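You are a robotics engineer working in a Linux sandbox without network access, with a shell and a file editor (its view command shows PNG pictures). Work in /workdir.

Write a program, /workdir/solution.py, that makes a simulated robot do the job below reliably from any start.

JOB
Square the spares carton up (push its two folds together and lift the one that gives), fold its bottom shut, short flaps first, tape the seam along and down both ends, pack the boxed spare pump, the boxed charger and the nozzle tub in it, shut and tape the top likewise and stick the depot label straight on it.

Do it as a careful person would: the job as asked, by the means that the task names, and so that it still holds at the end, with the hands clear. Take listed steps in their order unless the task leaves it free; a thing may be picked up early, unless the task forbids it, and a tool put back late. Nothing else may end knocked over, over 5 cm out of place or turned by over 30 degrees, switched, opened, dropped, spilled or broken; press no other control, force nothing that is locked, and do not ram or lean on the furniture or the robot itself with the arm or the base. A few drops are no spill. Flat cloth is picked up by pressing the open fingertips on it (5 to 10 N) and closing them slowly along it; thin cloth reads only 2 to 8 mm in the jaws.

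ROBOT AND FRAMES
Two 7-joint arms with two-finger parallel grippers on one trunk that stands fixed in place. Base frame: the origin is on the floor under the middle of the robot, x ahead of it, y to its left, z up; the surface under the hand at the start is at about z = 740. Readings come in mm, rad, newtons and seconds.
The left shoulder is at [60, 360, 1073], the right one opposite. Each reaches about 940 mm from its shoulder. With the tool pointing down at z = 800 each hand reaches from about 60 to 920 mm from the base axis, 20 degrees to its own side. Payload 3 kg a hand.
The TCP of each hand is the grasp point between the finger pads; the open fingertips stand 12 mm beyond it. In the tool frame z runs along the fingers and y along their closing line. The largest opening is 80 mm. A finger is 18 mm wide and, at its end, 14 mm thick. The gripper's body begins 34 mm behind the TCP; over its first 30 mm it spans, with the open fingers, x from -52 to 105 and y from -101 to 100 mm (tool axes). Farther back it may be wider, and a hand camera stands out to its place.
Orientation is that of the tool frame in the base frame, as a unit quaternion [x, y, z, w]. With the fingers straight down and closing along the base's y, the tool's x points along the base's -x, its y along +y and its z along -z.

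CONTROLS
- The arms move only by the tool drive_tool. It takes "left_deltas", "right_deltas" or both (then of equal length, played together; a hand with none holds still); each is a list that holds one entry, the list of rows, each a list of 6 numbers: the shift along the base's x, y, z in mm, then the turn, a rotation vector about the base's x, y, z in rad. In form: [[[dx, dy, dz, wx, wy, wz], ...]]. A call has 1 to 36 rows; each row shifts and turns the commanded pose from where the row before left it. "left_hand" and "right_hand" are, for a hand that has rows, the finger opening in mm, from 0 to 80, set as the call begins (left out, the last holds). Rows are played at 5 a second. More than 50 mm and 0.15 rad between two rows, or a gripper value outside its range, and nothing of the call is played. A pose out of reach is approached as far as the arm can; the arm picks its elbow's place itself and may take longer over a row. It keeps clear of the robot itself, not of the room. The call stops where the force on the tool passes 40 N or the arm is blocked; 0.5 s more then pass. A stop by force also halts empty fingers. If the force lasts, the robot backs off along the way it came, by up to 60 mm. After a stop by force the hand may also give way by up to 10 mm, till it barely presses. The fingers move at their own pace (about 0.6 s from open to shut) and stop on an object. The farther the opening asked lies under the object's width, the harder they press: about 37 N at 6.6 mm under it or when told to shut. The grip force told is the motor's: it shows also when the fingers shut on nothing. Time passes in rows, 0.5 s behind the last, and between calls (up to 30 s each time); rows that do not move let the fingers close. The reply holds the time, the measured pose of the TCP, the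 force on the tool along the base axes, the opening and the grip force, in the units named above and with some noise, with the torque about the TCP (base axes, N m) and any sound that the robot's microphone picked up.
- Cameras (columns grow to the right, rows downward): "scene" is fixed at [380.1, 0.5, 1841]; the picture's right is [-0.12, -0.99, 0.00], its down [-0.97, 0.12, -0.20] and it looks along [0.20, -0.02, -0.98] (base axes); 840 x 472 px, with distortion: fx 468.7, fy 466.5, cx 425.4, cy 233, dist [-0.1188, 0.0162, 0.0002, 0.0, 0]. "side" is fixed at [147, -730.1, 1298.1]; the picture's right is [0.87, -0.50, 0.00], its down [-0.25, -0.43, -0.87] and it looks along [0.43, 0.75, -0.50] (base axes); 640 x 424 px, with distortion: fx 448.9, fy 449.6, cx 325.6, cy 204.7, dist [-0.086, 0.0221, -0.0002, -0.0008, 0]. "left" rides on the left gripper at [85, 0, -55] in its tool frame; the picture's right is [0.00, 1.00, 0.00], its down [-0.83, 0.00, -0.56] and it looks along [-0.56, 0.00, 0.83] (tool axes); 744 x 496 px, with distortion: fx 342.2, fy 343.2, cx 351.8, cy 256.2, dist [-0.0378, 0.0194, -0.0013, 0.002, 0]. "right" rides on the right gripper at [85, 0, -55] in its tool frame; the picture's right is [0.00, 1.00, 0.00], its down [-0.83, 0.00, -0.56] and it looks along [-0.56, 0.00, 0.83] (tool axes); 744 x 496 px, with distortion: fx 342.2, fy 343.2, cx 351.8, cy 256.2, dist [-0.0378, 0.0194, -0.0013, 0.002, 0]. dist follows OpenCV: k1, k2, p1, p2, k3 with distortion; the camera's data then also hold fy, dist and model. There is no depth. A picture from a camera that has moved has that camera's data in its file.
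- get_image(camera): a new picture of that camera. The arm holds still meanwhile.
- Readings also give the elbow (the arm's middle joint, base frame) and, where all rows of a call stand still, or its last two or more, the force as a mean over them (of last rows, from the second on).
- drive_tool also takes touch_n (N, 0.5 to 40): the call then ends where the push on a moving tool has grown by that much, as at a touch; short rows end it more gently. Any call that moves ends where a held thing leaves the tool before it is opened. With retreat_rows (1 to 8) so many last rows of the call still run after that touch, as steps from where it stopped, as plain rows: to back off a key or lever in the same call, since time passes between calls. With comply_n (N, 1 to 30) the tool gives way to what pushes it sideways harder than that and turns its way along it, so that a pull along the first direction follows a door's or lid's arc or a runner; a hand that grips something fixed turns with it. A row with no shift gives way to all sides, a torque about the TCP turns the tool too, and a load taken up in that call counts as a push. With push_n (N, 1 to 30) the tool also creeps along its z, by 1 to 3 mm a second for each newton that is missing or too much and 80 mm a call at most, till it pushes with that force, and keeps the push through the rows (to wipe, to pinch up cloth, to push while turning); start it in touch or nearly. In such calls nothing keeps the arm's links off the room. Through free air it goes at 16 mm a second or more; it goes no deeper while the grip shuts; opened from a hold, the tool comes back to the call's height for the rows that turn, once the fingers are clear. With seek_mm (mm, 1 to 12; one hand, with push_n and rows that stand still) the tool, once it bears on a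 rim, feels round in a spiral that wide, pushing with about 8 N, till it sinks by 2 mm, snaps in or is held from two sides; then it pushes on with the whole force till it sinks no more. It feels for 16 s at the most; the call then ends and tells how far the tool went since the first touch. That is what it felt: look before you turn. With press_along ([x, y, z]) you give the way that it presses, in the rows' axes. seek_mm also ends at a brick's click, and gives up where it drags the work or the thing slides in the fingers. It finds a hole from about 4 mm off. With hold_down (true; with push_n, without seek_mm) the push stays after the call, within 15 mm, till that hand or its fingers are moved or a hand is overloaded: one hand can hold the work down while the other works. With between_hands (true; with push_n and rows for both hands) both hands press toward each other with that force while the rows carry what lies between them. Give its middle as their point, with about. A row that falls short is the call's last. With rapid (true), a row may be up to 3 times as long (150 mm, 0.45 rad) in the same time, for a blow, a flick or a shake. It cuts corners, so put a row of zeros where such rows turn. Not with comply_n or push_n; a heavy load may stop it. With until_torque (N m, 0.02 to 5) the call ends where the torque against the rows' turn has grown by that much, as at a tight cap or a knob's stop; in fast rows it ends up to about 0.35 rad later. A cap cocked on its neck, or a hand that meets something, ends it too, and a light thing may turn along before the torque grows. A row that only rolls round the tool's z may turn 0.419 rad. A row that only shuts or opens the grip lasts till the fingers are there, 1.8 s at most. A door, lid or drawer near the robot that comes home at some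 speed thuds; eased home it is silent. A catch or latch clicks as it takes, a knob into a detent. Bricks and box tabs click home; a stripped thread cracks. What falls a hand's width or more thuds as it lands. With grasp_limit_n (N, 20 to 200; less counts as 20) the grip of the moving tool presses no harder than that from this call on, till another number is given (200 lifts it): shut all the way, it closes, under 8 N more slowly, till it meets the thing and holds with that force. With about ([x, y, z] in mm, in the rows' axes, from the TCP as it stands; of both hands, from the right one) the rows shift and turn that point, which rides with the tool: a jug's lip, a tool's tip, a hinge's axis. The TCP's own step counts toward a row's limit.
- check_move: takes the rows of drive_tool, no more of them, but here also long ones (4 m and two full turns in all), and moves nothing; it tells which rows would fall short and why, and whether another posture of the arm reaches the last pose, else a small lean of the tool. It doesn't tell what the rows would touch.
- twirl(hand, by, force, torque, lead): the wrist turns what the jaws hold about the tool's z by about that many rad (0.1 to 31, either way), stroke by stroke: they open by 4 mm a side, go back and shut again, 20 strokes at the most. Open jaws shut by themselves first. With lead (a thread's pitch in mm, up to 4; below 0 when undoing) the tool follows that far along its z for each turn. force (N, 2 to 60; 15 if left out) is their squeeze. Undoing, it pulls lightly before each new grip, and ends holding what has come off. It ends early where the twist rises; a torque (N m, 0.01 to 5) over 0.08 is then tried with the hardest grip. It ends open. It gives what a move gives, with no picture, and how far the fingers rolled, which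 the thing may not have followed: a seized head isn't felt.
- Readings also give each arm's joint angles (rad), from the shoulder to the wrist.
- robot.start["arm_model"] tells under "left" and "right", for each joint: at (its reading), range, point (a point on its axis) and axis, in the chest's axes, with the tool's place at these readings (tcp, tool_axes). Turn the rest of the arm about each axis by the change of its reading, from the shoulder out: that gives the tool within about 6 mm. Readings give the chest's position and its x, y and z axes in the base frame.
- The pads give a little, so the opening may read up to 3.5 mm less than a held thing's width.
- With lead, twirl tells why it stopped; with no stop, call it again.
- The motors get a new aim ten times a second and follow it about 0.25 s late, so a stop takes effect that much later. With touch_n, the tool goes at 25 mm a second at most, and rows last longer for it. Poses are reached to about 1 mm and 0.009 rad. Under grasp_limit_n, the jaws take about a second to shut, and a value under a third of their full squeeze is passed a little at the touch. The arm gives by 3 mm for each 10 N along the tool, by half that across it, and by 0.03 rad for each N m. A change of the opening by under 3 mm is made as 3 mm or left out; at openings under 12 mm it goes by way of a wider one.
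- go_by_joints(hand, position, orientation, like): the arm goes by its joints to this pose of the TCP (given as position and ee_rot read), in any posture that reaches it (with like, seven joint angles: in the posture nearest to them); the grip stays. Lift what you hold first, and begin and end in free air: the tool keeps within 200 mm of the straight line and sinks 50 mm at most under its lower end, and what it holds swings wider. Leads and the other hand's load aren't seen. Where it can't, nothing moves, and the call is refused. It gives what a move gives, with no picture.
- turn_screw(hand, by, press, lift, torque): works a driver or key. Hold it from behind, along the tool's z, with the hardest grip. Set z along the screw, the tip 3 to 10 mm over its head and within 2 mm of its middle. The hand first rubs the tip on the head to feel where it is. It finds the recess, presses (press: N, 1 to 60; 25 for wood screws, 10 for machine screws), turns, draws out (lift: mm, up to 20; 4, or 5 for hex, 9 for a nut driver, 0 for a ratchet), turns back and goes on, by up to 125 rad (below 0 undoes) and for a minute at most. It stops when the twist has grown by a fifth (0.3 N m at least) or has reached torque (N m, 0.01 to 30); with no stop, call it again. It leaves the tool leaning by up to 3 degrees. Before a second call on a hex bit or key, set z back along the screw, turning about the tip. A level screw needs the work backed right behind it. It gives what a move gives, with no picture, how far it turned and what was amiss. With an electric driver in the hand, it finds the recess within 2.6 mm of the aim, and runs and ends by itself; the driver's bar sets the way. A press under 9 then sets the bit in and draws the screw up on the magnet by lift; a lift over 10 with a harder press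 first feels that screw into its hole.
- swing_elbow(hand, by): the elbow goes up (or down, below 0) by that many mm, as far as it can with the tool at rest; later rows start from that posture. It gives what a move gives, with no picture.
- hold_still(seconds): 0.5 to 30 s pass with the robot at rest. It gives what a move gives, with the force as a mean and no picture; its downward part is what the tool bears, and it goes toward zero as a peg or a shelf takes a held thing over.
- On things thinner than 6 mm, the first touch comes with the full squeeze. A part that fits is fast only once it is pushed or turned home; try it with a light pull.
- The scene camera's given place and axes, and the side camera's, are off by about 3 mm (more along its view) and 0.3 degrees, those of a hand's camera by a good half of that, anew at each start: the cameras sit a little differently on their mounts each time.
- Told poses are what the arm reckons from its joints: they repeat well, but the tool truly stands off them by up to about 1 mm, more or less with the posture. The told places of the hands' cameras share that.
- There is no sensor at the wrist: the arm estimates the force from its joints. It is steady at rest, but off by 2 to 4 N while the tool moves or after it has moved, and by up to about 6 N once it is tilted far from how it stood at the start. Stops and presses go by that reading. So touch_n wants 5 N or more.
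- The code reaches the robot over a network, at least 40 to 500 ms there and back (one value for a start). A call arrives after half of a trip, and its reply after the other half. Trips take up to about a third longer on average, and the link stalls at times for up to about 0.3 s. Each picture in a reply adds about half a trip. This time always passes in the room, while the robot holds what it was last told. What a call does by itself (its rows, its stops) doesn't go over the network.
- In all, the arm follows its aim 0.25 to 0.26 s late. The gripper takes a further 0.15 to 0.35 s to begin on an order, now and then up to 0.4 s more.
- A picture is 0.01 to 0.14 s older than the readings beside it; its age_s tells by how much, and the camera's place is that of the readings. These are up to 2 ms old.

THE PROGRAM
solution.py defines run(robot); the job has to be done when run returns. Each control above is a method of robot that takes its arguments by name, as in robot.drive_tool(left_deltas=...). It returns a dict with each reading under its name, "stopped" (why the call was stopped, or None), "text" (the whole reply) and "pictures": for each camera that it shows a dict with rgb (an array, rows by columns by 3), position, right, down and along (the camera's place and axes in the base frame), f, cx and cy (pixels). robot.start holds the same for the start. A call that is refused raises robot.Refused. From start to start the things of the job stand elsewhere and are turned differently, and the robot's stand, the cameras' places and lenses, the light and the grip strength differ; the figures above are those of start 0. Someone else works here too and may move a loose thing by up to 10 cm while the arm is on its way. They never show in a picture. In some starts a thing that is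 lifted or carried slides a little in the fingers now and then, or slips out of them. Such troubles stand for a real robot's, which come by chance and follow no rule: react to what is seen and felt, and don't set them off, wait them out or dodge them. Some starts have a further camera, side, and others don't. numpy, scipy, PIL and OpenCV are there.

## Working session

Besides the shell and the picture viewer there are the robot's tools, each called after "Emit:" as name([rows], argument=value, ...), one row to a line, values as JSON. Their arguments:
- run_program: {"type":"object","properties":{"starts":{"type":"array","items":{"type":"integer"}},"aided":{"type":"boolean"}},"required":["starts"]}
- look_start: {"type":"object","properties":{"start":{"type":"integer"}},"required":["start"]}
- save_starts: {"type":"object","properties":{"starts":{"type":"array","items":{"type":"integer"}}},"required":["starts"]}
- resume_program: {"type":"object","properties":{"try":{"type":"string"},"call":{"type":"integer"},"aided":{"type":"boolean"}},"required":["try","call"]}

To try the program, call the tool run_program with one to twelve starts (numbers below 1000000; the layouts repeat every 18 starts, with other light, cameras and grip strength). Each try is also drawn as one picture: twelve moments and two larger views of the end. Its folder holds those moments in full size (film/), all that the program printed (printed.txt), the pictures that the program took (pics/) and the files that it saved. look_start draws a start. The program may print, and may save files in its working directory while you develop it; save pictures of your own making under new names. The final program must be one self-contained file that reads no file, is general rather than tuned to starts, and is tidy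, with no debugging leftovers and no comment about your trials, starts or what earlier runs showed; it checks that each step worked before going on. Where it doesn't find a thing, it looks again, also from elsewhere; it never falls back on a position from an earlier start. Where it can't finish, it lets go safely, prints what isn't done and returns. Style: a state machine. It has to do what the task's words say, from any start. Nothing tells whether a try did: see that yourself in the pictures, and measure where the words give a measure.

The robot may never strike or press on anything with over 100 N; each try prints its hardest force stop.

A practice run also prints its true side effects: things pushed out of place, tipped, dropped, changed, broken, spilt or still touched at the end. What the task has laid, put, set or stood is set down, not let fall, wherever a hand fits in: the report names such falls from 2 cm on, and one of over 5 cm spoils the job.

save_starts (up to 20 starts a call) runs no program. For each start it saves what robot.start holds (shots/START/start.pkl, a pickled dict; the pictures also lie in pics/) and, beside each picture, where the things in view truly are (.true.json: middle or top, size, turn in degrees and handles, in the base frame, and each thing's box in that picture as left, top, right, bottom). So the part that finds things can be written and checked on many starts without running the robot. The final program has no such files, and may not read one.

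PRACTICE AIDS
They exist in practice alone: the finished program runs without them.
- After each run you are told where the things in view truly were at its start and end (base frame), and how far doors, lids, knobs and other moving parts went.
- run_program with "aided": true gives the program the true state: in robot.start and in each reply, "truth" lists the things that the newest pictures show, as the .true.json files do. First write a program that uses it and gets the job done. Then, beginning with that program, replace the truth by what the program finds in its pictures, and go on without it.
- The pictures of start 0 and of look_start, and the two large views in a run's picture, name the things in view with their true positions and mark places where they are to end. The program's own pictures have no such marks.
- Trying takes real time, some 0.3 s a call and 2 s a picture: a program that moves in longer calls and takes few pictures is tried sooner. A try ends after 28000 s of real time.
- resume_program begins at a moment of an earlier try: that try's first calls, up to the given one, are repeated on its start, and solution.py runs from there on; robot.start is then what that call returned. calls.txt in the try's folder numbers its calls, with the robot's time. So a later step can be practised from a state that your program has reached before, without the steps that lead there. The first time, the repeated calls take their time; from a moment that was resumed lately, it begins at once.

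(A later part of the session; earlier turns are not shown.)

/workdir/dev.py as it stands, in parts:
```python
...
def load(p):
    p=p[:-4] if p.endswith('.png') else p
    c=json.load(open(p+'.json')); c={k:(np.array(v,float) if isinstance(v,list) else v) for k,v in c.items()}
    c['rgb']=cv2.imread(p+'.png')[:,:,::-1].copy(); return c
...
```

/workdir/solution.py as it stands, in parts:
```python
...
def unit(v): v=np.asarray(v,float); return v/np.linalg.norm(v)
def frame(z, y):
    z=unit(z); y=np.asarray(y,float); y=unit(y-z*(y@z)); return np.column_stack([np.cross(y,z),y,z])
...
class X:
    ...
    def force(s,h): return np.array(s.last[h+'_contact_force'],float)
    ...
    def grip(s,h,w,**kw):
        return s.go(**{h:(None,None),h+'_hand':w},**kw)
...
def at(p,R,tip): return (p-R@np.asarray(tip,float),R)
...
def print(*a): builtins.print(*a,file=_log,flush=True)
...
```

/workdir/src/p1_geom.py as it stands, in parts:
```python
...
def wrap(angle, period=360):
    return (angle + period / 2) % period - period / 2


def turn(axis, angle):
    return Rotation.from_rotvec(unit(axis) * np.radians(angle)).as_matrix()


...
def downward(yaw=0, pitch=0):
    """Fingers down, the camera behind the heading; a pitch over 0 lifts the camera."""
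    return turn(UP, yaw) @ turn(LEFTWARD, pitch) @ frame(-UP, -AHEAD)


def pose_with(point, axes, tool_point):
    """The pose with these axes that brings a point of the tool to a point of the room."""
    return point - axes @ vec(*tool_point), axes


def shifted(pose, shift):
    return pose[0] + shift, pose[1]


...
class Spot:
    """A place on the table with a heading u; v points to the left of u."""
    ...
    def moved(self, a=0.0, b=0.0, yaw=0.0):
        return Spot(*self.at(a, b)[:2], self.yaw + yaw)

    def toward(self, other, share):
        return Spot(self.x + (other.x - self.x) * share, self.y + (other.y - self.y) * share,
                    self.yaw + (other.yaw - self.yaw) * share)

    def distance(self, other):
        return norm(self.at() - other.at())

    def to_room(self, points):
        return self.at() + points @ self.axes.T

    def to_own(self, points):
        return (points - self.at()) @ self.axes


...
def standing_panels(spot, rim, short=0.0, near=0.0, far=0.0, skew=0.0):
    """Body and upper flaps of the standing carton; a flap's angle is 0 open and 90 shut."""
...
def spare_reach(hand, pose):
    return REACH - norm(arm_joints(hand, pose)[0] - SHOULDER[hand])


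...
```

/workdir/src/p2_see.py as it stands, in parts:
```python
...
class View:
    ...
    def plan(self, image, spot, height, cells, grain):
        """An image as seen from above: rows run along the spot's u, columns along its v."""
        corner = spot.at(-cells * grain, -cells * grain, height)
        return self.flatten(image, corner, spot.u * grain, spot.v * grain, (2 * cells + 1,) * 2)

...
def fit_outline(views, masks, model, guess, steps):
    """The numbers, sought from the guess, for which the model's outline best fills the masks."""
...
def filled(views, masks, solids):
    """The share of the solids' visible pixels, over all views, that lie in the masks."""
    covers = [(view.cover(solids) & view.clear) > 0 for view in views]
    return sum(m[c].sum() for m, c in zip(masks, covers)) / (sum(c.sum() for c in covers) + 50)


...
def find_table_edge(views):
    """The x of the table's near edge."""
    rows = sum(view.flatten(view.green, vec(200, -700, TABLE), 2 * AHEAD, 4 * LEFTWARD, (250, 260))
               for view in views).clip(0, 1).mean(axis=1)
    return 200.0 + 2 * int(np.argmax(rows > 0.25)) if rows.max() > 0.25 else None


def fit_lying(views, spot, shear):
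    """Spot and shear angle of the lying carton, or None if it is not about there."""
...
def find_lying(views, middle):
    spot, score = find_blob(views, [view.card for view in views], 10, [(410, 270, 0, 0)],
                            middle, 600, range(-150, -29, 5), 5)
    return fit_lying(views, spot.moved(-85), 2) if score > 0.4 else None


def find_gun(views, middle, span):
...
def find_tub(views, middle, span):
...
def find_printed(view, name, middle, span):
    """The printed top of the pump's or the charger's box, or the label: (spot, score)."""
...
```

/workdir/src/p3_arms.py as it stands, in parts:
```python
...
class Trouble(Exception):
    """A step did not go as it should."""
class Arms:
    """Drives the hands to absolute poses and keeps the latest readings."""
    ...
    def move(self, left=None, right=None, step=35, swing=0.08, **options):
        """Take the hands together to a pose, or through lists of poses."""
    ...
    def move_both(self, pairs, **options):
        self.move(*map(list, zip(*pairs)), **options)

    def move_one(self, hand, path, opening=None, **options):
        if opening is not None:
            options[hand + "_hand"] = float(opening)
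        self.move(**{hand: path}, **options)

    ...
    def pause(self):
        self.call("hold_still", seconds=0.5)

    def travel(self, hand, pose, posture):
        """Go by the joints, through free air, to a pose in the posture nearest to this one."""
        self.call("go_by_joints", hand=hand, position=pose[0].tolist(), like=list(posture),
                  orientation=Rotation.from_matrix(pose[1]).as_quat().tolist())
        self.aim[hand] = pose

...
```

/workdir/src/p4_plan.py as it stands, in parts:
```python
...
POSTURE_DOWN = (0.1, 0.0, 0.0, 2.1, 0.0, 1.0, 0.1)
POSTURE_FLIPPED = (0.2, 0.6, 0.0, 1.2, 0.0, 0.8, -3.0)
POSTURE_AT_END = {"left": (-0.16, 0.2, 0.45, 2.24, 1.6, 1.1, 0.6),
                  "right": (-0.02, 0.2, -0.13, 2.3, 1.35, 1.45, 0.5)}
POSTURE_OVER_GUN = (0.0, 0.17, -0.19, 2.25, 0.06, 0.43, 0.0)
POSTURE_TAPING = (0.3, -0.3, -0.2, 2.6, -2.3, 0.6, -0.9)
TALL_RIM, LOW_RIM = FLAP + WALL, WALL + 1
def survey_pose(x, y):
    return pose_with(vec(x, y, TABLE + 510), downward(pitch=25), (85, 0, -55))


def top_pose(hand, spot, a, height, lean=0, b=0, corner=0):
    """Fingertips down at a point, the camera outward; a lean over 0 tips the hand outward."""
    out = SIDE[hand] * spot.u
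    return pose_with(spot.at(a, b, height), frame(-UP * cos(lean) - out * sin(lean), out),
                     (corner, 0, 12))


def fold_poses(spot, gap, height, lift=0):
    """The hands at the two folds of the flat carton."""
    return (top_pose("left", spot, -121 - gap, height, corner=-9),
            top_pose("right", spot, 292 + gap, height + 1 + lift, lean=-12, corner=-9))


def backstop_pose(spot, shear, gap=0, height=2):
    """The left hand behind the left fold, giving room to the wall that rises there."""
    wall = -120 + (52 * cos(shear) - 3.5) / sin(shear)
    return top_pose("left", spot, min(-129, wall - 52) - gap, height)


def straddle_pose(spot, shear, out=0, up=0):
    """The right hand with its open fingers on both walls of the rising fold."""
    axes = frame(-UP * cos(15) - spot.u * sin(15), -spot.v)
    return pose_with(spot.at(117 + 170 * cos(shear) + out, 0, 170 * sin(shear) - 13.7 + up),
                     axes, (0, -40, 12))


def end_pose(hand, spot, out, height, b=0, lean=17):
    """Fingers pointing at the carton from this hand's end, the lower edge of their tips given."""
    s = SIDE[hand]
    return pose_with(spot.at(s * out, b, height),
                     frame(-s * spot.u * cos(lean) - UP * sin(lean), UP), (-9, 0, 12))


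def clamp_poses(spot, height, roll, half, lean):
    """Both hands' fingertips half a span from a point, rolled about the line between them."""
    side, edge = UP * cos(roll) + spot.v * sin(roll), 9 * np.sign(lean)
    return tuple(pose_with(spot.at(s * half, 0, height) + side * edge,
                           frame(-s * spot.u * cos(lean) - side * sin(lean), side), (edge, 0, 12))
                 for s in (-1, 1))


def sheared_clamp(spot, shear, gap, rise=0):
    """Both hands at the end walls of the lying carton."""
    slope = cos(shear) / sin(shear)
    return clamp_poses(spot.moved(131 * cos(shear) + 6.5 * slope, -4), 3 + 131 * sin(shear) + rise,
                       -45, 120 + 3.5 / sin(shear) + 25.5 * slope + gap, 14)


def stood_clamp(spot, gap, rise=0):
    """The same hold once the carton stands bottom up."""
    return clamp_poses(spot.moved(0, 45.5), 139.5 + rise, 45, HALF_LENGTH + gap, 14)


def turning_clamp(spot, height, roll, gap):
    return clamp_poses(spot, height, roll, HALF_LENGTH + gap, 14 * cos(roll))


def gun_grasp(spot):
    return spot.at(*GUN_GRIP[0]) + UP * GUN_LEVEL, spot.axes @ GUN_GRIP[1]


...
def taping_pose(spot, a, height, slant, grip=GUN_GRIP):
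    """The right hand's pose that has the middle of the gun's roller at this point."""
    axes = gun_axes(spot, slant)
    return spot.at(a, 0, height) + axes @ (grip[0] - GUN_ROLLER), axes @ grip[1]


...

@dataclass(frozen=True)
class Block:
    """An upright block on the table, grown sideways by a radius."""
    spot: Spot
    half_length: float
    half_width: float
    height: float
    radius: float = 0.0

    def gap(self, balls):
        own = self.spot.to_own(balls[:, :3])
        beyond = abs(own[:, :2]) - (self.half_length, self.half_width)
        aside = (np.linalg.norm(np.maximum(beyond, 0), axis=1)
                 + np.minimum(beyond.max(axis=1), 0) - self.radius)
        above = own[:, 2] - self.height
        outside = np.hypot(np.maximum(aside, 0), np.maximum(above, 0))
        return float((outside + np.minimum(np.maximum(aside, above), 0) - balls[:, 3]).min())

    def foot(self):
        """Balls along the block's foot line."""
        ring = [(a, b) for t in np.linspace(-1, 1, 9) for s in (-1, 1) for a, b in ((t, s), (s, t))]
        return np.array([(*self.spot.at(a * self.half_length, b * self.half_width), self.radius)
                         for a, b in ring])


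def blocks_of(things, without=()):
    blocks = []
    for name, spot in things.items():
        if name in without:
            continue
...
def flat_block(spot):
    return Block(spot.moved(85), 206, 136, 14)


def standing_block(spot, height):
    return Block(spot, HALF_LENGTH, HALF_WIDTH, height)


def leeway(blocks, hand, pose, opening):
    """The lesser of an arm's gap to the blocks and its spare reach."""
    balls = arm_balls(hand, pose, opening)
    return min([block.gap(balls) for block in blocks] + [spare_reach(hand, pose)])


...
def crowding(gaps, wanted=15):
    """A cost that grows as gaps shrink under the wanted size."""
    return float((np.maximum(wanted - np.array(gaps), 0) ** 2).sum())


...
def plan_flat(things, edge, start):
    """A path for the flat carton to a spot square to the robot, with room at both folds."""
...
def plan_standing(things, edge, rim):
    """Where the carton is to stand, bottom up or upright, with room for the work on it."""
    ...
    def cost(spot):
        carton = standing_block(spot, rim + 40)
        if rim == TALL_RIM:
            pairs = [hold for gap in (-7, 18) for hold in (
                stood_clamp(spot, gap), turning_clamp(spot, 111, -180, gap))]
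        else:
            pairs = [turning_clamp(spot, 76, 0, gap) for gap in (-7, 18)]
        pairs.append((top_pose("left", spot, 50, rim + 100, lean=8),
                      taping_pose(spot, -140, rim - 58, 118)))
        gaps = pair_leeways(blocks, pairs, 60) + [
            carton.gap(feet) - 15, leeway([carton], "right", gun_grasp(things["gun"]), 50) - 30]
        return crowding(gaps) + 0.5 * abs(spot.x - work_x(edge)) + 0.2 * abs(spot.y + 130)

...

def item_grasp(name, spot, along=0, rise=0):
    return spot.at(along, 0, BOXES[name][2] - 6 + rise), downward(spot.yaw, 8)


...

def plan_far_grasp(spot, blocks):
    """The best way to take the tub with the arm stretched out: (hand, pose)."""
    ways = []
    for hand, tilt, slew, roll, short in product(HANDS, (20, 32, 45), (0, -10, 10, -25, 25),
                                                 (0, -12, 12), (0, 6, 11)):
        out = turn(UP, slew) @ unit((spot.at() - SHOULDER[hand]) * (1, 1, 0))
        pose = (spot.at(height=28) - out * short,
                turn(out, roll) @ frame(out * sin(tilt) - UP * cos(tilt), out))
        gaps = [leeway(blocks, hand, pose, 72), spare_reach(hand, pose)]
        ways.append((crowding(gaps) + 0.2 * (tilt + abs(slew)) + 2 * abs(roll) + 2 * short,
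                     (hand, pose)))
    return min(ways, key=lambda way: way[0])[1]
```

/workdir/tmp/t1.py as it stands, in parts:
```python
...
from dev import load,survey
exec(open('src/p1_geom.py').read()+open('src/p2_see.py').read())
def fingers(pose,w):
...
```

```bash
cd /workdir && python3 - <<'E'
s=open('src/p4_plan.py').read()
a=s.index('def item_grasp('); b=s.index('def plan_far_grasp(')
s=s[:a]+'''@dataclass(frozen=True)
class Grasp:
    """A way to take a thing: the hand's heading, and how far ahead of its middle it is held."""
    hand: str
    pose: tuple
    gap: float = 0.0
    yaw: float = 0.0
    along: float = 0.0


def plan_grasp(name, spot, blocks):
    """The best way to take an item from above, so that it can be lifted into the carton."""
    ways = []
    yaws, alongs, rolls = (((spot.yaw, spot.yaw + 180), (0, 8, 16, -6), (0, -12, 12))
                           if name != "tub" else (range(0, 360, 20), (0,), (0,)))
    for hand, yaw, along, roll in product(HANDS, yaws, alongs, rolls):
        easy = 60 * SIDE[hand]
        heading = replace(spot, yaw=wrap(yaw - easy) + easy)
        if abs(heading.yaw - easy) < 135:
            pose = (heading.at(along, 0, BOXES[name][2] - 6),
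                    turn(heading.u, roll) @ downward(heading.yaw, 8))
            gap = min(leeway(blocks, hand, pose, 76), spare_reach(hand, shifted(pose, UP * 210)) + 10)
            cost = (crowding([gap], 20) + 0.05 * abs(heading.yaw) + 2 * abs(along) + 8 * abs(roll)
                    + 30 * (SIDE[hand] * (spot.y + 60) > 0))
            ways.append((cost, Grasp(hand, pose, gap, heading.yaw, along)))
    return min(ways, key=lambda way: way[0])[1]


'''+s[b:]
s=s.replace(': (hand, pose)."""','."""').replace("                     (hand, pose)))","                     Grasp(hand, pose)))")
s=s.replace('gun_grasp(things["gun"]), 50) - 30]','gun_grasp(things["gun"]), 50) - 80]')
s=s.rstrip('\n')+'''


def plan_tub_spot(tub, blocks, avoid):
    """The free spot nearest to the tub from which it can be packed with ease."""
    spots = [Spot(tub.x + dx, tub.y + dy) for dx in range(-300, 1, 25) for dy in range(-400, 301, 25)]
    for spot in sorted(spots, key=tub.distance):
        way = np.array([(*tub.toward(spot, k / 10).at(height=40), 25) for k in range(2, 11)])
        foot = np.array([(*spot.at(), 25)])
        if (min(block.gap(foot) for block in blocks + avoid) > 25
                and min(block.gap(way) for block in blocks) > 5
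                and plan_grasp("tub", spot, blocks).gap > 20):
            return spot
    return None


'''
open('src/p4_plan.py','w').write(s)
s=open('src/p2_see.py').read()
s=s.rstrip('\n')+'''


def find_thing(name, views, middle, span):
    """The spot of a named thing within a span of the middle, or None."""
    if name == "gun":
        return find_gun(views, middle, span)
    if name == "tub":
        return find_tub(views, middle, span)
    for view in views:
        spot, score = find_printed(view, name, middle, span)
        if score > {"pump": 0.52, "charger": 0.74, "label": 0.4}[name]:
            return spot
    return None


def fit_standing(views, spot, rim, flaps):
    """Spot and flap angles (short, near, far) of the standing carton, or None."""
    masks = [view.brown & ~view.yellow for view in views]

    def model(x, y, yaw, *angles):
        return standing_panels(Spot(x, y, yaw), rim, *np.clip(angles, -30, 90))

    x, y, yaw = fit_outline(views, masks, lambda *place: model(*place, *flaps),
                            (spot.x, spot.y, spot.yaw), (10, 10, 3))
    numbers = fit_outline(views, masks, model, (x, y, yaw, *flaps), (2, 2, 1, -12, -12, -12))
    if filled(views, masks, model(*numbers)) < 0.75:
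        return None
    return Spot(*numbers[:3]), np.clip(numbers[3:], -30, 90)


'''
open('src/p2_see.py','w').write(s)
E
cat > src/p5_job.py <<'E'
# ---------------------------------------------------------------- the job

class State(Enum):
    SURVEY = auto()
    ARRANGE = auto()
    FETCH_TUB = auto()
    SQUARE_UP = auto()
    STAND_UP = auto()
    FOLD = auto()
    TAKE_GUN = auto()
    TAPE = auto()
    RETURN_GUN = auto()
    CHECK_TAPE = auto()
    TURN_OVER = auto()
    PACK = auto()
    TAKE_LABEL = auto()
    STICK_LABEL = auto()
    CHECK_LABEL = auto()
    DONE = auto()


OPEN_FLAPS, TENTED_FLAPS, SHUT_FLAPS = (0, 0, 0), (87, 48, 48), (90, 90, 90)
VIEWPOINTS = ((590, 0), (670, -70), (520, 70), (640, 90))


class Job:
    """Each state is the method of its name: it acts, checks, and returns the next state."""

    def __init__(self, robot):
        self.arms = Arms(robot)
        self.things = {}
        self.edge = None
        self.carton = None
        self.shear = 2.0
        self.rim = None
        self.flaps = OPEN_FLAPS
        self.gun_home = None
        self.to_pack = ["pump", "charger", "tub"]

    # ---- looking

    def look(self):
        return [self.arms.look(hand) for hand in HANDS]

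    def overviews(self):
        """Pairs of views of the whole table, each from another place."""
        for x, dy in VIEWPOINTS:
            for hand, y in zip(HANDS, (130, -370)):
                self.arms.travel(hand, survey_pose(x, y + dy), POSTURE_DOWN)
            yield self.look()

    def search(self, name):
        for views in self.overviews():
            spot = find_thing(name, views, self.things[name], 350)
            if spot:
                self.things[name] = spot
                return
        raise Trouble(f"the {name} is nowhere to be seen")

    def approach(self, name, plan, hover):
        """Hover over a thing until it is seen to lie where the planned grasp expects it."""
        for _ in range(4):
            expected = self.things[name]
            grasp = plan(expected)
            hover(grasp)
            spot = find_thing(name, [self.arms.look(grasp.hand)], expected, 110)
            if spot is None:
                self.raise_hand(grasp.hand)
                self.search(name)
                continue
            twist = wrap(spot.yaw - expected.yaw, 180)
            self.things[name] = spot = replace(spot, yaw=expected.yaw + twist)
            if spot.distance(expected) < 10 and abs(twist) < 6:
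                place = spot.to_room(expected.to_own(grasp.pose[0]))
                return replace(grasp, pose=(place, turn(UP, twist) @ grasp.pose[1]))
            self.raise_hand(grasp.hand)
        raise Trouble(f"the {name} is not seen well enough to be taken")

    def sight_lying(self):
        self.arms.move(*fold_poses(self.carton, 20, 150 + 170 * sin(self.shear)),
                       left_hand=80, right_hand=80)
        found = fit_lying(self.look(), self.carton, self.shear)
        if found is None:
            self.raise_hands()
            found = next(filter(None, (find_lying(views, self.carton)
                                       for views in self.overviews())), None)
            if found:
                self.carton, self.shear = found
            raise Trouble("the carton does not lie where it did")
        self.carton, self.shear = found

    def watch_pose(self, hand):
        return end_pose(hand, self.carton, 250, self.rim + 150 + 50 * cos(self.flaps[1]))

    def sight_standing(self):
        """Measure the standing carton from both ends; gives the views."""
        for hand in HANDS:
            self.arms.travel(hand, self.watch_pose(hand), POSTURE_AT_END[hand])
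        self.arms.move(**self.arms.aim, left_hand=80, right_hand=80)
        views = self.look()
        found = fit_standing(views, self.carton, self.rim, self.flaps)
        if found is None:
            raise Trouble("the carton does not stand where it did")
        self.carton, self.flaps = found
        return views

    def raise_hand(self, hand):
        place, axes = self.arms.aim[hand]
        rise = max(TABLE + (self.rim or 100) + 160 - place[2], 0)
        self.arms.move_one(hand, (place + UP * rise, axes))

    def raise_hands(self):
        for hand in HANDS:
            self.raise_hand(hand)

    # ---- making room

    def survey(self):
        wanted = {"label": Spot(720, 130), "pump": Spot(600, 170), "charger": Spot(600, 200),
                  "gun": Spot(650, -520), "tub": Spot(750, -180)}
        for views in self.overviews():
            self.edge = self.edge or find_table_edge(views)
            if self.carton is None:
                self.carton, self.shear = find_lying(views, Spot(620, -150)) or (None, 2.0)
            for name in wanted.keys() - self.things.keys():
                spot = find_thing(name, views, wanted[name], 300)
                if spot:
                    self.things[name] = spot
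            if self.edge and self.carton and len(self.things) == len(wanted):
                return State.ARRANGE
        raise Trouble("not all things of the job are in sight")

    def arrange(self):
        """Slide the flat carton square to the robot, to where both folds are free."""
        def press(spot, height):
            return top_pose("left", spot, -20, height), top_pose("right", spot, 255, height + 1)

        self.sight_lying()
        path = plan_flat(self.things, self.edge, self.carton)
        self.arms.move_both([press(self.carton, 120), press(self.carton, 25)])
        self.arms.move(*press(self.carton, 6), step=5)
        self.arms.move_both([press(spot, 6) for spot in path], step=10, swing=0.03)
        self.carton = path[-1]
        self.arms.move(*press(self.carton, 120))
        self.sight_lying()
        if self.carton.distance(path[-1]) > 15 or abs(self.carton.yaw - path[-1].yaw) > 5:
            raise Trouble("the flat carton did not follow the fingers")
        return State.FETCH_TUB

    def fetch_tub(self):
        """Draw the tub nearer if it stands too far off to be lifted into the carton."""
        arms = self.arms
        early = self.rim is None
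        carton = plan_standing(self.things, self.edge, LOW_RIM) if early else self.carton
        others = blocks_of(self.things, ["tub"])
        later = others + [standing_block(carton, LOW_RIM + FLAP)]
        now = others + [flat_block(self.carton)] if early else later
        if plan_grasp("tub", self.things["tub"], later).gap < 15:
            def over(pose):
                return shifted(pose, UP * 50 - pose[1][:, 2] * 70)

            def hover(grasp):
                other = HANDS[grasp.hand == "left"]
                arms.travel(other, survey_pose(450, -430 * SIDE[other]), POSTURE_DOWN)
                high = shifted(grasp.pose, unit(SHOULDER[grasp.hand] - grasp.pose[0]) * 200 + UP * 170)
                arms.travel(grasp.hand, high, POSTURE_FLIPPED)
                arms.move_one(grasp.hand, over(grasp.pose), 72)

            self.raise_hands()
            grasp = self.approach("tub", lambda spot: plan_far_grasp(spot, now), hover)
            hand, tub = grasp.hand, self.things["tub"]
            goal = plan_tub_spot(tub, later, now)
            if goal is None:
                raise Trouble("there is no room to stand the tub")
            arms.move_one(hand, grasp.pose, step=12)
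            if arms.grip(hand, 0, limit=20) < 35:
                raise Trouble("the fingers missed the tub")
            end = shifted(grasp.pose, goal.at() - tub.at())
            arms.move_one(hand, [shifted(grasp.pose, UP * 3), shifted(end, UP * 3), end], step=12)
            self.things["tub"] = goal
            arms.grip(hand, 72)
            arms.move_one(hand, over(end), step=20)
            self.things["tub"] = find_tub([arms.look(hand)], goal, 200) or goal
            arms.move_one(hand, shifted(over(end), UP * 130 - AHEAD * 80))
            arms.travel(hand, survey_pose(450, -430 * SIDE[hand]), POSTURE_DOWN)
        return State.SQUARE_UP if early else State.PACK

    # ---- squaring up

    def square_up(self):
        self.sight_lying()
        if self.shear < 8:
            self.push_folds()
            self.sight_lying()
            if self.shear < 6:
                raise Trouble("no fold gave")
        if self.shear < 48:
            self.lift_fold()
            self.sight_lying()
        if self.shear < 48:
            raise Trouble("the carton fell flat again")
        return State.STAND_UP

    def push_folds(self):
        """Push the two folds together and raise the one that gives, until it stays ajar."""
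        arms, spot = self.arms, self.carton

        def raised(shear):
            return (backstop_pose(spot, shear),
                    top_pose("right", spot, 116 + 170 * cos(shear) + 3 * sin(shear),
                             170 * sin(shear) - 3, lean=-12, corner=-9))

        arms.move_both([fold_poses(spot, 9, 120), fold_poses(spot, 9, 20)],
                       left_hand=40, right_hand=40)
        arms.move_both([fold_poses(spot, 9, 2), fold_poses(spot, -12, 2),
                        fold_poses(spot, -12, 2, lift=10)], step=4)
        arms.move_both([raised(shear) for shear in (15, 25, 35, 45, 55, 62)], step=10)
        arms.move_both([raised(shear) for shear in (55, 45, 35, 25, 12)], step=15)
        arms.move(right=shifted(raised(12)[1], spot.u * 15))
        self.shear = 12.0

    def lift_fold(self):
        """Swing the open fold up past square, so that the carton springs back less."""
        arms, spot, start = self.arms, self.carton, self.shear
        arms.move(backstop_pose(spot, start, 3, 60), straddle_pose(spot, start, 15, 70),
                  left_hand=40, right_hand=80)
        arms.move(backstop_pose(spot, start, 3), straddle_pose(spot, start, 15, 6), step=15)
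        arms.move_both([(backstop_pose(spot, shear), straddle_pose(
            spot, shear, *(vec(-5, 6) * np.interp(shear, (60, 80), (1, 0)))))
            for shear in np.linspace(start, 90, 10)], step=9)
        arms.move(right=straddle_pose(spot, 90, 0, -7), step=4)
        arms.move(left=[top_pose("left", spot, a, height)
                        for a, height in ((-185, 60), (-220, 120), (-350, 280))])
        arms.move(right=[straddle_pose(spot, shear, 0, -6) for shear in range(95, 126, 5)], step=10)
        arms.move(right=[straddle_pose(spot, shear, 0, -4 if shear > 75 else 5)
                         for shear in range(120, 54, -5)], step=15)
        arms.move(right=[straddle_pose(spot, 55, 40, 30), straddle_pose(spot, 55, 50, 110)], step=15)
        self.shear = 58.0

    def stand_up(self):
        """Squeeze the carton square between the hands and stand it on its top flaps."""
        arms, spot = self.arms, self.carton
        goal = plan_standing(self.things, self.edge, TALL_RIM)
        for hand, pose in zip(HANDS, sheared_clamp(spot, self.shear, 80, 170)):
            arms.travel(hand, pose, (*POSTURE_AT_END[hand][:6], -0.2))
        arms.move_both([sheared_clamp(spot, self.shear, 35, 60), sheared_clamp(spot, self.shear, 20)],
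                       left_hand=44, right_hand=44)
        arms.move_both([sheared_clamp(spot, shear, 1) for shear in np.linspace(self.shear, 90, 6)],
                       step=8)
        arms.move(*sheared_clamp(spot, 90, -6), step=3)
        self.check_squeeze()
        arms.move(*sheared_clamp(spot, 90, -6, 72), step=15)
        start, end = spot.moved(0, -4), goal.moved(0, 45.5)
        arms.move_both([clamp_poses(start.toward(end, k), 208, 90 * k - 45, HALF_LENGTH - 6, 14)
                        for k in np.linspace(0, 1, 25)])
        arms.move(*stood_clamp(goal, -6), step=10)
        self.carton, self.rim = goal, TALL_RIM
        arms.move(*stood_clamp(goal, 10), step=3)
        arms.move_both([stood_clamp(goal, 18, 40), stood_clamp(goal, 90, 200)])
        self.sight_standing()
        return State.FOLD

    def check_squeeze(self):
        squeeze = (self.arms.force("right") - self.arms.force("left")) @ self.carton.u / 2
        if squeeze < 4:
            raise Trouble("the carton is not felt between the hands")

    # ---- folding

    def fold(self):
        """Fold the short flaps in and the long ones over them; they spring up to a low tent."""
        arms, spot, hinge = self.arms, self.carton, self.rim - 3

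        def at_end(hand, out, height, b=0):
            return end_pose(hand, spot, out, hinge + height, b)

        def on_short(angle):
            return [at_end(hand, 122 - 32 * sin(angle) + 2 * cos(angle),
                           32 * cos(angle) + 2 * sin(angle)) for hand in HANDS]

        def across_short(a, b, height):
            return pose_with(spot.at(a, b, hinge + height),
                             frame(-UP * cos(20) - spot.v * sin(20), -spot.v), (-9, 0, 12))

        def long_edge(angle):
            return 87 - FLAP * sin(angle), 1 + FLAP * cos(angle) + 2 * sin(angle)

        def on_near(angle):
            b, height = long_edge(angle)
            return at_end("right", 102, height, -b)

        def on_far(angle, lift=0):
            b, height = long_edge(angle)
            return pose_with(spot.at(-30, b, hinge + height + lift), frame(-UP, -spot.v), (0, 0, 12))

        arms.move(*[at_end(hand, 150, 32) for hand in HANDS], left_hand=60, right_hand=60)
        arms.move_both([on_short(angle) for angle in range(0, 106, 15)], step=5)
        arms.move(left=[at_end("left", 110, 35), at_end("left", 170, 120),
                        across_short(-30, 5, 130)], left_hand=80)
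        arms.move(left=across_short(-20, 5, 60), step=15)
        arms.move(left=[across_short(-8, 7, 35), across_short(0, 18, 2)], step=8)
        arms.move(right=[at_end("right", 110, 15), at_end("right", 150, 40),
                         at_end("right", 150, 105, -87), at_end("right", 102, 100, -87)],
                  right_hand=0, step=20)
        arms.move(right=[on_near(angle) for angle in range(0, 91, 9)], step=7)
        arms.move(left=[across_short(0, 15, 20), across_short(-30, 10, 115), on_far(0, 18)], step=20)
        arms.move(left=[on_far(angle) for angle in range(0, 65, 8)], step=7)
        arms.move(right=[at_end("right", 102, 30, -2), at_end("right", 102, 75, -20),
                         at_end("right", 200, 150)], step=20)
        arms.move(left=[on_far(78), on_far(90)], step=7)
        arms.move(left=[on_far(70), on_far(45, 33), on_far(45, 120)], step=15)
        self.flaps = TENTED_FLAPS
        self.sight_standing()
        if min(self.flaps[1:]) < 30:
            raise Trouble("a long flap is still open")
        return State.TAKE_GUN

    # ---- taping

    def take_gun(self):
        arms = self.arms

        def hover(grasp):
            arms.travel("right", shifted(grasp.pose, UP * 300), POSTURE_OVER_GUN)
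            arms.move(right=shifted(grasp.pose, UP * 120), right_hand=80)

        pose = self.approach("gun", lambda spot: Grasp("right", gun_grasp(spot)), hover).pose
        self.gun_home = self.gun_home or self.things["gun"]
        arms.move(right=shifted(pose, UP * 50), right_hand=50)
        arms.move(right=pose, step=12)
        if not 18 < arms.grip("right", 0) < 26:
            raise Trouble("the fingers missed the gun's handle")
        arms.move(right=shifted(pose, UP * 20), step=5)
        arms.move(right=shifted(pose, UP * 300), step=20)
        arms.travel("right", taping_pose(self.carton, 200, self.rim + 60, 165), POSTURE_TAPING)
        return State.TAPE

    def tape(self):
        """Lay one strip: up the right end, along the seam and down the left end."""
        arms, spot, top = self.arms, self.carton, self.rim + 3

        def roller(a, height, slant):
            return taping_pose(spot, a, top + height, slant)

        def holding(a, height, lean):
            return top_pose("left", spot, a, top + height, lean, corner=9)

        self.look()
        arms.move(left=[holding(-150, 130, 11), holding(-95, 70, 11)], left_hand=80)
        arms.move(left=holding(-95, -8, 11), step=12)
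        arms.move(right=[roller(190, 0, 185), roller(160, -52, 212), roller(142, -52, 212)],
                  step=20, swing=0.06)
        wall = self.press_roller(lambda a: roller(a, -52, 212), 142, -1)
        arms.heard = ""
        arms.move(right=roller(wall, -25, 212), step=4)
        arms.move(right=roller(wall, -6, 195), step=4, swing=0.04)
        arms.move(right=[roller(wall - 2, 2, 190), roller(wall - 8, 7, 185), roller(105, 7, 180)],
                  step=3, swing=0.04)
        arms.move(right=[roller(70, 7, 178), roller(40, 7, 178)], step=8, swing=0.04)
        arms.move(left=[holding(-100, 50, 11), holding(-250, 130, 11), holding(-450, 250, 8)], step=25)
        arms.move(right=[roller(0, 7, 168), roller(-60, 7, 148), roller(-108, 7, 130),
                         roller(-112, 7, 115)], step=10, swing=0.05)
        crossing = [top_pose("left", spot, a, top + height, 8, b)
                    for a, b, height in ((-400, 45, 250), (-150, 60, 240), (50, 20, 160))]
        arms.move(left=crossing + [holding(45, 20, 8)], step=25)
        arms.move(left=holding(45, -11, 8), step=5)
        arms.move(right=[roller(-128, 8, 115), roller(-142, 8, 115), roller(-144, -16, 118)], step=5)
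        wall = self.press_roller(lambda a: roller(a, -16, 118), -144, 1)
        arms.move(right=roller(wall, -58, 118), step=3)
        arms.move(right=roller(wall - 3, -58, 140), swing=0.05)
        arms.move(right=roller(-195, -55, 125), step=10)
        self.flaps = SHUT_FLAPS
        arms.move(left=crossing[::-1] + [top_pose("left", spot, -520, top + 250, 8)], step=25)
        arms.move(right=[roller(-195, 40, 130), roller(-100, 80, 165), roller(200, 60, 165)],
                  step=25, swing=0.06)
        return State.RETURN_GUN

    def press_roller(self, pose_at, a, way):
        """Advance the roller along the carton until it presses on the wall; gives where."""
        arms = self.arms
        arms.pause()
        rest = arms.force("right")
        for _ in range(14):
            a += 2.5 * way
            arms.move(right=[pose_at(a)] * 4)
            if (rest - arms.force("right")) @ self.carton.u * way > 9 or arms.width("right") > 24.5:
                return a
        raise Trouble("the roller does not meet the carton")

    def return_gun(self):
        arms, pose = self.arms, gun_grasp(self.gun_home)
        arms.travel("right", shifted(pose, UP * 300), POSTURE_OVER_GUN)
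        arms.move(right=shifted(pose, UP * 30), step=25)
        arms.move(right=pose, step=6)
        arms.grip("right", 50)
        self.things["gun"] = self.gun_home
        arms.move(right=shifted(pose, UP * 300))
        return State.CHECK_TAPE

    def check_tape(self):
        self.sight_standing()
        return State.TURN_OVER if self.rim == TALL_RIM else State.TAKE_LABEL

    # ---- packing

    def turn_over(self):
        """Take the carton between the hands, turn it upright and set it down."""
        arms, spot = self.arms, self.carton
        goal = plan_standing(self.things, self.edge, LOW_RIM)
        arms.move_both([turning_clamp(spot, 270, roll, 70) for roll in range(0, -181, -15)],
                       swing=0.1, left_hand=64, right_hand=64)
        arms.move_both([turning_clamp(spot, height, -180, gap) for height, gap in ((180, 18), (111, 12))],
                       step=25)
        arms.move(*turning_clamp(spot, 111, -180, -7.5), step=4)
        self.check_squeeze()
        arms.move(*turning_clamp(spot, 185, -180, -7.5), step=15)
        arms.move_both([turning_clamp(spot.toward(goal, k), 185, 180 * k - 180, -7.5)
                        for k in np.linspace(0, 1, 49)])
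        arms.move(*turning_clamp(goal, 77, 0, -7.5), step=10)
        self.carton, self.rim, self.flaps = goal, LOW_RIM, OPEN_FLAPS
        arms.move(*turning_clamp(goal, 77, 0, 8), step=3)
        arms.move_both([turning_clamp(goal, 110, 0, 18), turning_clamp(goal, 250, 0, 90)], step=20)
        self.sight_standing()
        return State.PACK

    def pack(self):
        """Put the next item in: the pump to the right, the charger to the left, the tub between."""
        arms, spot, name = self.arms, self.carton, self.to_pack[0]
        _, width, height = BOXES[name]
        side, tip, offset = {"pump": (1, 10, 24), "charger": (-1, 6, 20), "tub": (0, 0, 0)}[name]
        blocks = blocks_of(self.things, [name]) + [standing_block(spot, LOW_RIM + FLAP)]

        def aloft(pose):
            return vec(*pose[0][:2], TABLE + 245), pose[1]

        def hover(grasp):
            other = HANDS[grasp.hand == "left"]
            arms.travel(other, survey_pose(430, -480 * SIDE[other]), POSTURE_DOWN)
            arms.travel(grasp.hand, aloft(grasp.pose),
                        (*POSTURE_DOWN[:6], -np.radians(grasp.yaw) * SIDE[grasp.hand]))
            arms.move_one(grasp.hand, shifted(grasp.pose, UP * 110), 76)

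        def inside(a, level, lean=0):
            return (spot.at(side * a, 17, level),
                    turn(spot.v, -side * lean) @ downward(spot.yaw + 90, 8))

        grasp = self.approach(name, lambda item: plan_grasp(name, item, blocks), hover)
        hand = grasp.hand
        arms.move_one(hand, [shifted(grasp.pose, UP * 50), grasp.pose], step=15)
        if abs(arms.grip(hand, 0, limit=20) - width) > 5:
            raise Trouble(f"the fingers missed the {name}")
        arms.move_one(hand, aloft(grasp.pose), step=20)
        start, end = Spot(*grasp.pose[0][:2], grasp.yaw), spot.moved(0, 17, 90)
        carry = [start.toward(end, k) for k in np.linspace(0, 1, 7)[1:]]
        arms.move_one(hand, [(place.at(height=255), downward(place.yaw, 8)) for place in carry])
        floor = height - 1.5 + width / 2 * sin(tip)
        arms.move_one(hand, inside(0, floor + 25), step=15)
        arms.move_one(hand, inside(offset, floor + 12, tip), step=6, swing=0.05)
        arms.move_one(hand, inside(offset, floor + 1, tip), step=3)
        arms.grip(hand, width + 14)
        arms.move_one(hand, inside(offset - 6, height + 32, tip), step=8)
        if side:
            arms.move_one(hand, inside(-16, height + 32), 0, step=8, swing=0.05)
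            arms.move_one(hand, [inside(-21, height - 4, -6), inside(10, height - 4)],
                          step=5, swing=0.04)
            for opening in (30, 55, 78):
                arms.move_one(hand, arms.aim[hand], opening)
        arms.move_one(hand, [inside(0, 80), inside(0, 260)], 76, step=18)
        arms.look(hand)
        del self.things[self.to_pack.pop(0)]
        self.sight_standing()
        return State.PACK if self.to_pack else State.FOLD

    # ---- labelling

    def take_label(self):
        return State.DONE


def run(robot):
    job, state = Job(robot), State.SURVEY
    while state is not State.DONE:
        state = getattr(job, state.name.lower())()
E
cat > src/tail.py <<'E'


# ================= development tail (not part of the final program)
import sys, pickle, base64, time, traceback, builtins
np.set_printoptions(precision=1, suppress=True, linewidth=220)
_log = open("log.txt", "w")
def _p(*a): builtins.print(*a, file=_log, flush=True)
_D = dict(n=CFG.get("call", 0), T={}, fresh=set(), states=[])
def _I(v): return "(" + ",".join("%d" % round(float(a)) for a in v) + ")"
def _upd(r):
    _D["fresh"] = set()
    for t in r.get("truth", []): _D["T"][t["name"]] = t; _D["fresh"].add(t["name"])
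def _truth():
    T, F = _D["T"], _D["fresh"]; o = []
    if "spares carton" in F: t = T["spares carton"]; o.append("C%s y%d t%d" % (_I(t["centre"]), t["yaw"], t["tilt"]))
    o += ["".join(w[0] for w in n.split()[2:]) + "=%d" % t["now"] for n, t in sorted(T.items())
          if "now" in t and n in F and ("left wall" in n or ("flap" in n and abs(t["now"]) > 3))]
    return " ".join(o)
def _where():
    f = sys._getframe(2)
    while f and not isinstance(f.f_locals.get("self"), Job) and f.f_code.co_name != "experiment": f = f.f_back
    return "%s:%d" % (f.f_code.co_name, f.f_lineno - f.f_code.co_firstlineno) if f else "?"
class _Robot:
    def __init__(s, r): s.r = r; s.Refused = r.Refused; s.start = r.start; _upd(r.start)
    def __getattr__(s, name):
        def f(**kw):
            r = getattr(s.r, name)(**kw); _upd(r)
            if name in ("get_image", "check_move"): return r
            _D["n"] += 1
            o = ["#%d %.0fs %s" % (_D["n"], r["time"], _where())]
            for h in HANDS:
                o.append("%s%s f%s w%.1f" % (h[0].upper(), _I(r[h + "_position"]), _I(r[h + "_contact_force"]), r[h + "_gripper_width"]))
            o += [l for l in r["text"].splitlines() if "heard" in l]
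            _p(*o, "|", _truth(), "| q", *[np.round(r[h + "_joint angles"], 2).tolist() for h in HANDS], "|", *[
                "%s%s y%d t%d" % (n.split()[-1], _I(t["centre"]), t["yaw"], t.get("tilt", 0)) for n, t in _D["T"].items() if n in _D["fresh"] and n.split()[-1] in ("gun", "pump", "charger", "tub", "label")])
            if r["stopped"]: _p("!STOP", r["stopped"][:150])
            return r
        return f
def _show(v):
    if isinstance(v, Spot): return "S(%.1f,%.1f,%.1f)" % (v.x, v.y, v.yaw)
    if isinstance(v, Grasp): return "G(%s %s gap %d yaw %d along %d)" % (v.hand, _I(v.pose[0]), v.gap, v.yaw, v.along)
    if isinstance(v, (tuple, list)): return " ".join(_show(a) for a in v[-4:])
    if isinstance(v, float): return "%.2f" % v
    return str(v).replace("\n", "")
def _trace(name):
    g = globals()[name]
    def f(*a, **k):
        t = time.process_time(); r = g(*a, **k)
        key = a[0] if isinstance(a[0], str) else "carton" if name.startswith("fi") and "gun" not in name else ""
        tr = [(_I(v["centre"]), v["yaw"]) for n, v in _D["T"].items() if n.split()[-1] == key]
        _p("  >", name, key, _show(r), *tr, "%.1fs" % (time.process_time() - t)); return r
    globals()[name] = f
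for _n in CFG["trace"]:
    if _n in globals(): _trace(_n)
def _enc(v):
    if isinstance(v, Spot): return ("__S", v.x, v.y, v.yaw)
    if isinstance(v, State): return ("__E", v.name)
    if isinstance(v, dict): return {k: _enc(a) for k, a in v.items()}
    return v
def _dec(v):
    if isinstance(v, tuple) and v and isinstance(v[0], str) and v[0] == "__S": return Spot(*v[1:])
    if isinstance(v, tuple) and v and isinstance(v[0], str) and v[0] == "__E": return State[v[1]]
    if isinstance(v, dict): return {k: _dec(a) for k, a in v.items()}
    return v
class _End(BaseException): pass
def _state(name):
    g = getattr(Job, name)
    def f(self):
        if CFG.get("state"):
            s = pickle.loads(base64.b64decode(CFG.pop("state")))
            self.__dict__.update(_dec(s["job"])); self.arms.aim = s["aim"]; self.arms.mount = s["mount"]
            if "experiment" in globals(): experiment(self); raise _End
            return State[CFG.get("goto") or s["name"].upper()]
        _D["states"].append(dict(name=name, n=_D["n"], job=pickle.loads(pickle.dumps(_enc({k: v for k, v in self.__dict__.items() if k != "arms"}))), aim=dict(self.arms.aim), mount=dict(self.arms.mount)))
        pickle.dump(_D["states"], open("states.pkl", "wb"))
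        _p("==", len(_D["states"]) - 1, name, "call", _D["n"], "grip", self.arms.reply.get("right_grip_force"))
        if name == CFG.get("until") and len(_D["states"]) > 1: raise _End
        try: return g(self)
        except Trouble as e: _p("!TROUBLE", name, str(e)[:150]); raise
    setattr(Job, name, f)
for _s in State:
    if hasattr(Job, _s.name.lower()): _state(_s.name.lower())
_run = run
def run(robot):
    try: _run(_Robot(robot))
    except _End: pass
    except Trouble as e: _p("!END", e)
    except Exception: _p("!CRASH", traceback.format_exc())
E
cat > build.py <<'E'
#!/usr/bin/env python3
"""build.py [final] [from=RUN:INDEX] [until=state] [goto=STATE] [x=file]"""
import sys,glob,pickle,base64
A=dict(a.split('=') if '=' in a else (a,1) for a in sys.argv[1:])
src=''.join(open(f).read() for f in sorted(glob.glob('/workdir/src/p[1-9]_*.py')))
if 'final' not in A:
    C=dict(trace='find_thing fit_lying fit_standing plan_flat plan_standing plan_far_grasp plan_tub_spot mount_error find_table_edge fit_held_gun tape_cover fit_held_label'.split(),until=A.get('until'),goto=A.get('goto'))
    if 'from' in A:
        r,i=A['from'].split(':'); d=glob.glob('/workdir/runs/'+r+'*')[0]; s=pickle.load(open(d+'/states.pkl','rb'))[int(i)]
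        C.update(call=s['n'],state=base64.b64encode(pickle.dumps(s)).decode()); print('resume',d.split('/')[-1],'call',s['n'],s['name'])
    src+='\n\nCFG = %r\n'%C+open('/workdir/src/tail.py').read()
    if 'x' in A: src+=open(A['x']).read()
open('/workdir/solution.py','w').write(src); compile(src,'solution.py','exec')
E
cat > lg.sh <<'E'
#!/bin/bash
# lg.sh RUNPREFIX [regex] [fields]: log lines
for d in runs/$1*; do echo "--- $d"; grep -E "${2:-^[^#]}" $d/log.txt | cut -d'|' -f${3:-1,2}; done
E
chmod +x build.py lg.sh; ./build.py
```

```text
(no output)
```

Emit:
run_program(starts=[32], aided=true)

```text
start 32: the program ran to its end; ended at 148 s after 59 calls; force stops 0; side effects: sc carton back bottom is still touched; sc carton front bottom is still touched; picture: runs/048_start32/film.png
truly, at the start (base frame, mm): spares carton middle [560.0, -165.0, 742.0], turned -90.0 degrees; boxed spare pump middle [515.0, 214.0, 763.0], turned 6.0 degrees; spares carton inside top [515.0, -165.0, 828.0], turned -90.0 degrees; boxed charger middle [455.0, 34.0, 759.0], turned 98.0 degrees; nozzle tub middle [796.0, -187.0, 759.0], turned -113.0 degrees; depot label middle [690.0, 85.0, 815.0], turned -90.0 degrees; spares carton back bottom flap middle [466.0, -335.0, 752.0], turned to 0.0 degrees (shut 90.0, open 0.0); spares carton back wall middle [560.0, -335.0, 752.0], turned to 178.0 degrees (shut 90.0, open 0.0); spares carton right bottom flap middle [470.0, -370.0, 745.0], turned to -0.0 degrees (shut 90.0, open 0.0); spares carton right wall middle [560.0, -370.0, 745.0], turned to 2.0 degrees (shut 90.0, open 0.0); spares carton back top flap middle [654.0, -335.0, 752.0], turned to 0.0 degrees (shut 90.0, open 0.0); spares carton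 right top flap middle [650.0, -370.0, 745.0], turned to -0.0 degrees (shut 90.0, open 0.0); spares carton front bottom flap middle [466.0, -165.0, 742.0], turned to 0.0 degrees (shut 90.0, open 0.0); spares carton left bottom flap middle [470.0, -130.0, 749.0], turned to 0.0 degrees (shut 90.0, open 0.0); spares carton left wall middle [560.0, -130.0, 749.0], turned to 2.0 degrees (shut 90.0, open 0.0); label feeder middle [716.0, 85.0, 777.0], turned -90.0 degrees
truly, at the end (base frame, mm): spares carton middle [433.0, -230.0, 876.0], turned -91.0 degrees; boxed spare pump middle [515.0, 214.0, 763.0], turned 6.0 degrees; spares carton inside top [519.0, -232.0, 921.0], turned -91.0 degrees; boxed charger middle [455.0, 34.0, 759.0], turned 98.0 degrees; nozzle tub middle [796.0, -187.0, 759.0], turned -113.0 degrees; depot label middle [690.0, 85.0, 815.0], turned -90.0 degrees; spares carton right bottom flap middle [518.0, -309.0, 923.0], turned to 90.0 degrees (shut 90.0, open 0.0); spares carton front bottom flap middle [476.0, -231.0, 927.0], turned to 90.3 degrees (shut 90.0, open 0.0); spares carton right wall middle [518.0, -352.0, 876.0], turned to 90.9 degrees (shut 90.0, open 0.0); spares carton back bottom flap middle [608.0, -230.0, 970.0], turned to -2.3 degrees (shut 90.0, open 0.0); spares carton left bottom flap middle [521.0, -151.0, 923.0], turned to 90.0 degrees (shut 90.0, open 0.0); spares carton back wall middle [606.0, -230.0, 876.0], turned to 89.1 degrees (shut 90.0, open 0.0); spares carton left wall middle [521.0, -108.0, 876.0], turned to 90.9 degrees (shut 90.0, open 0.0); spares carton right top flap middle [518.0, -352.0, 787.0], turned to -0.0 degrees (shut 90.0, open 0.0); spares carton back top flap middle [607.0, -230.0, 783.0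], turned to -1.3 degrees (shut 90.0, open 0.0); spares carton front top flap middle [435.0, -230.0, 783.0], turned to 2.8 degrees (shut 90.0, open 0.0)
truly, parts that move: spares carton back bottom flap turns from 90 (shut) to 0 (open) degrees: 0 at the start, -3.1 to 0.1 on the way, -2.3 at the end; spares carton back wall turns from 90 (shut) to 0 (open) degrees: 178 at the start, 49.7 to 178 on the way, 89.1 at the end; spares carton right bottom flap turns from 90 (shut) to 0 (open) degrees: -0 at the start, -0 to 102.2 on the way, 90 at the end; spares carton right wall turns from 90 (shut) to 0 (open) degrees: 2 at the start, 2 to 130.3 on the way, 90.9 at the end; spares carton back top flap turns from 90 (shut) to 0 (open) degrees: 0 at the start, -1.3 to 1.8 on the way, -1.3 at the end; spares carton right top flap turns from 90 (shut) to 0 (open) degrees: -0 at the start, -0 to -0 on the way, -0 at the end; spares carton front bottom flap turns from 90 (shut) to 0 (open) degrees: 0 at the start, 0 to 90.3 on the way, 90.3 at the end; spares carton left bottom flap turns from 90 (shut) to 0 (open) degrees: 0 at the start, 0 to 97.9 on the way, 90 at the end
```

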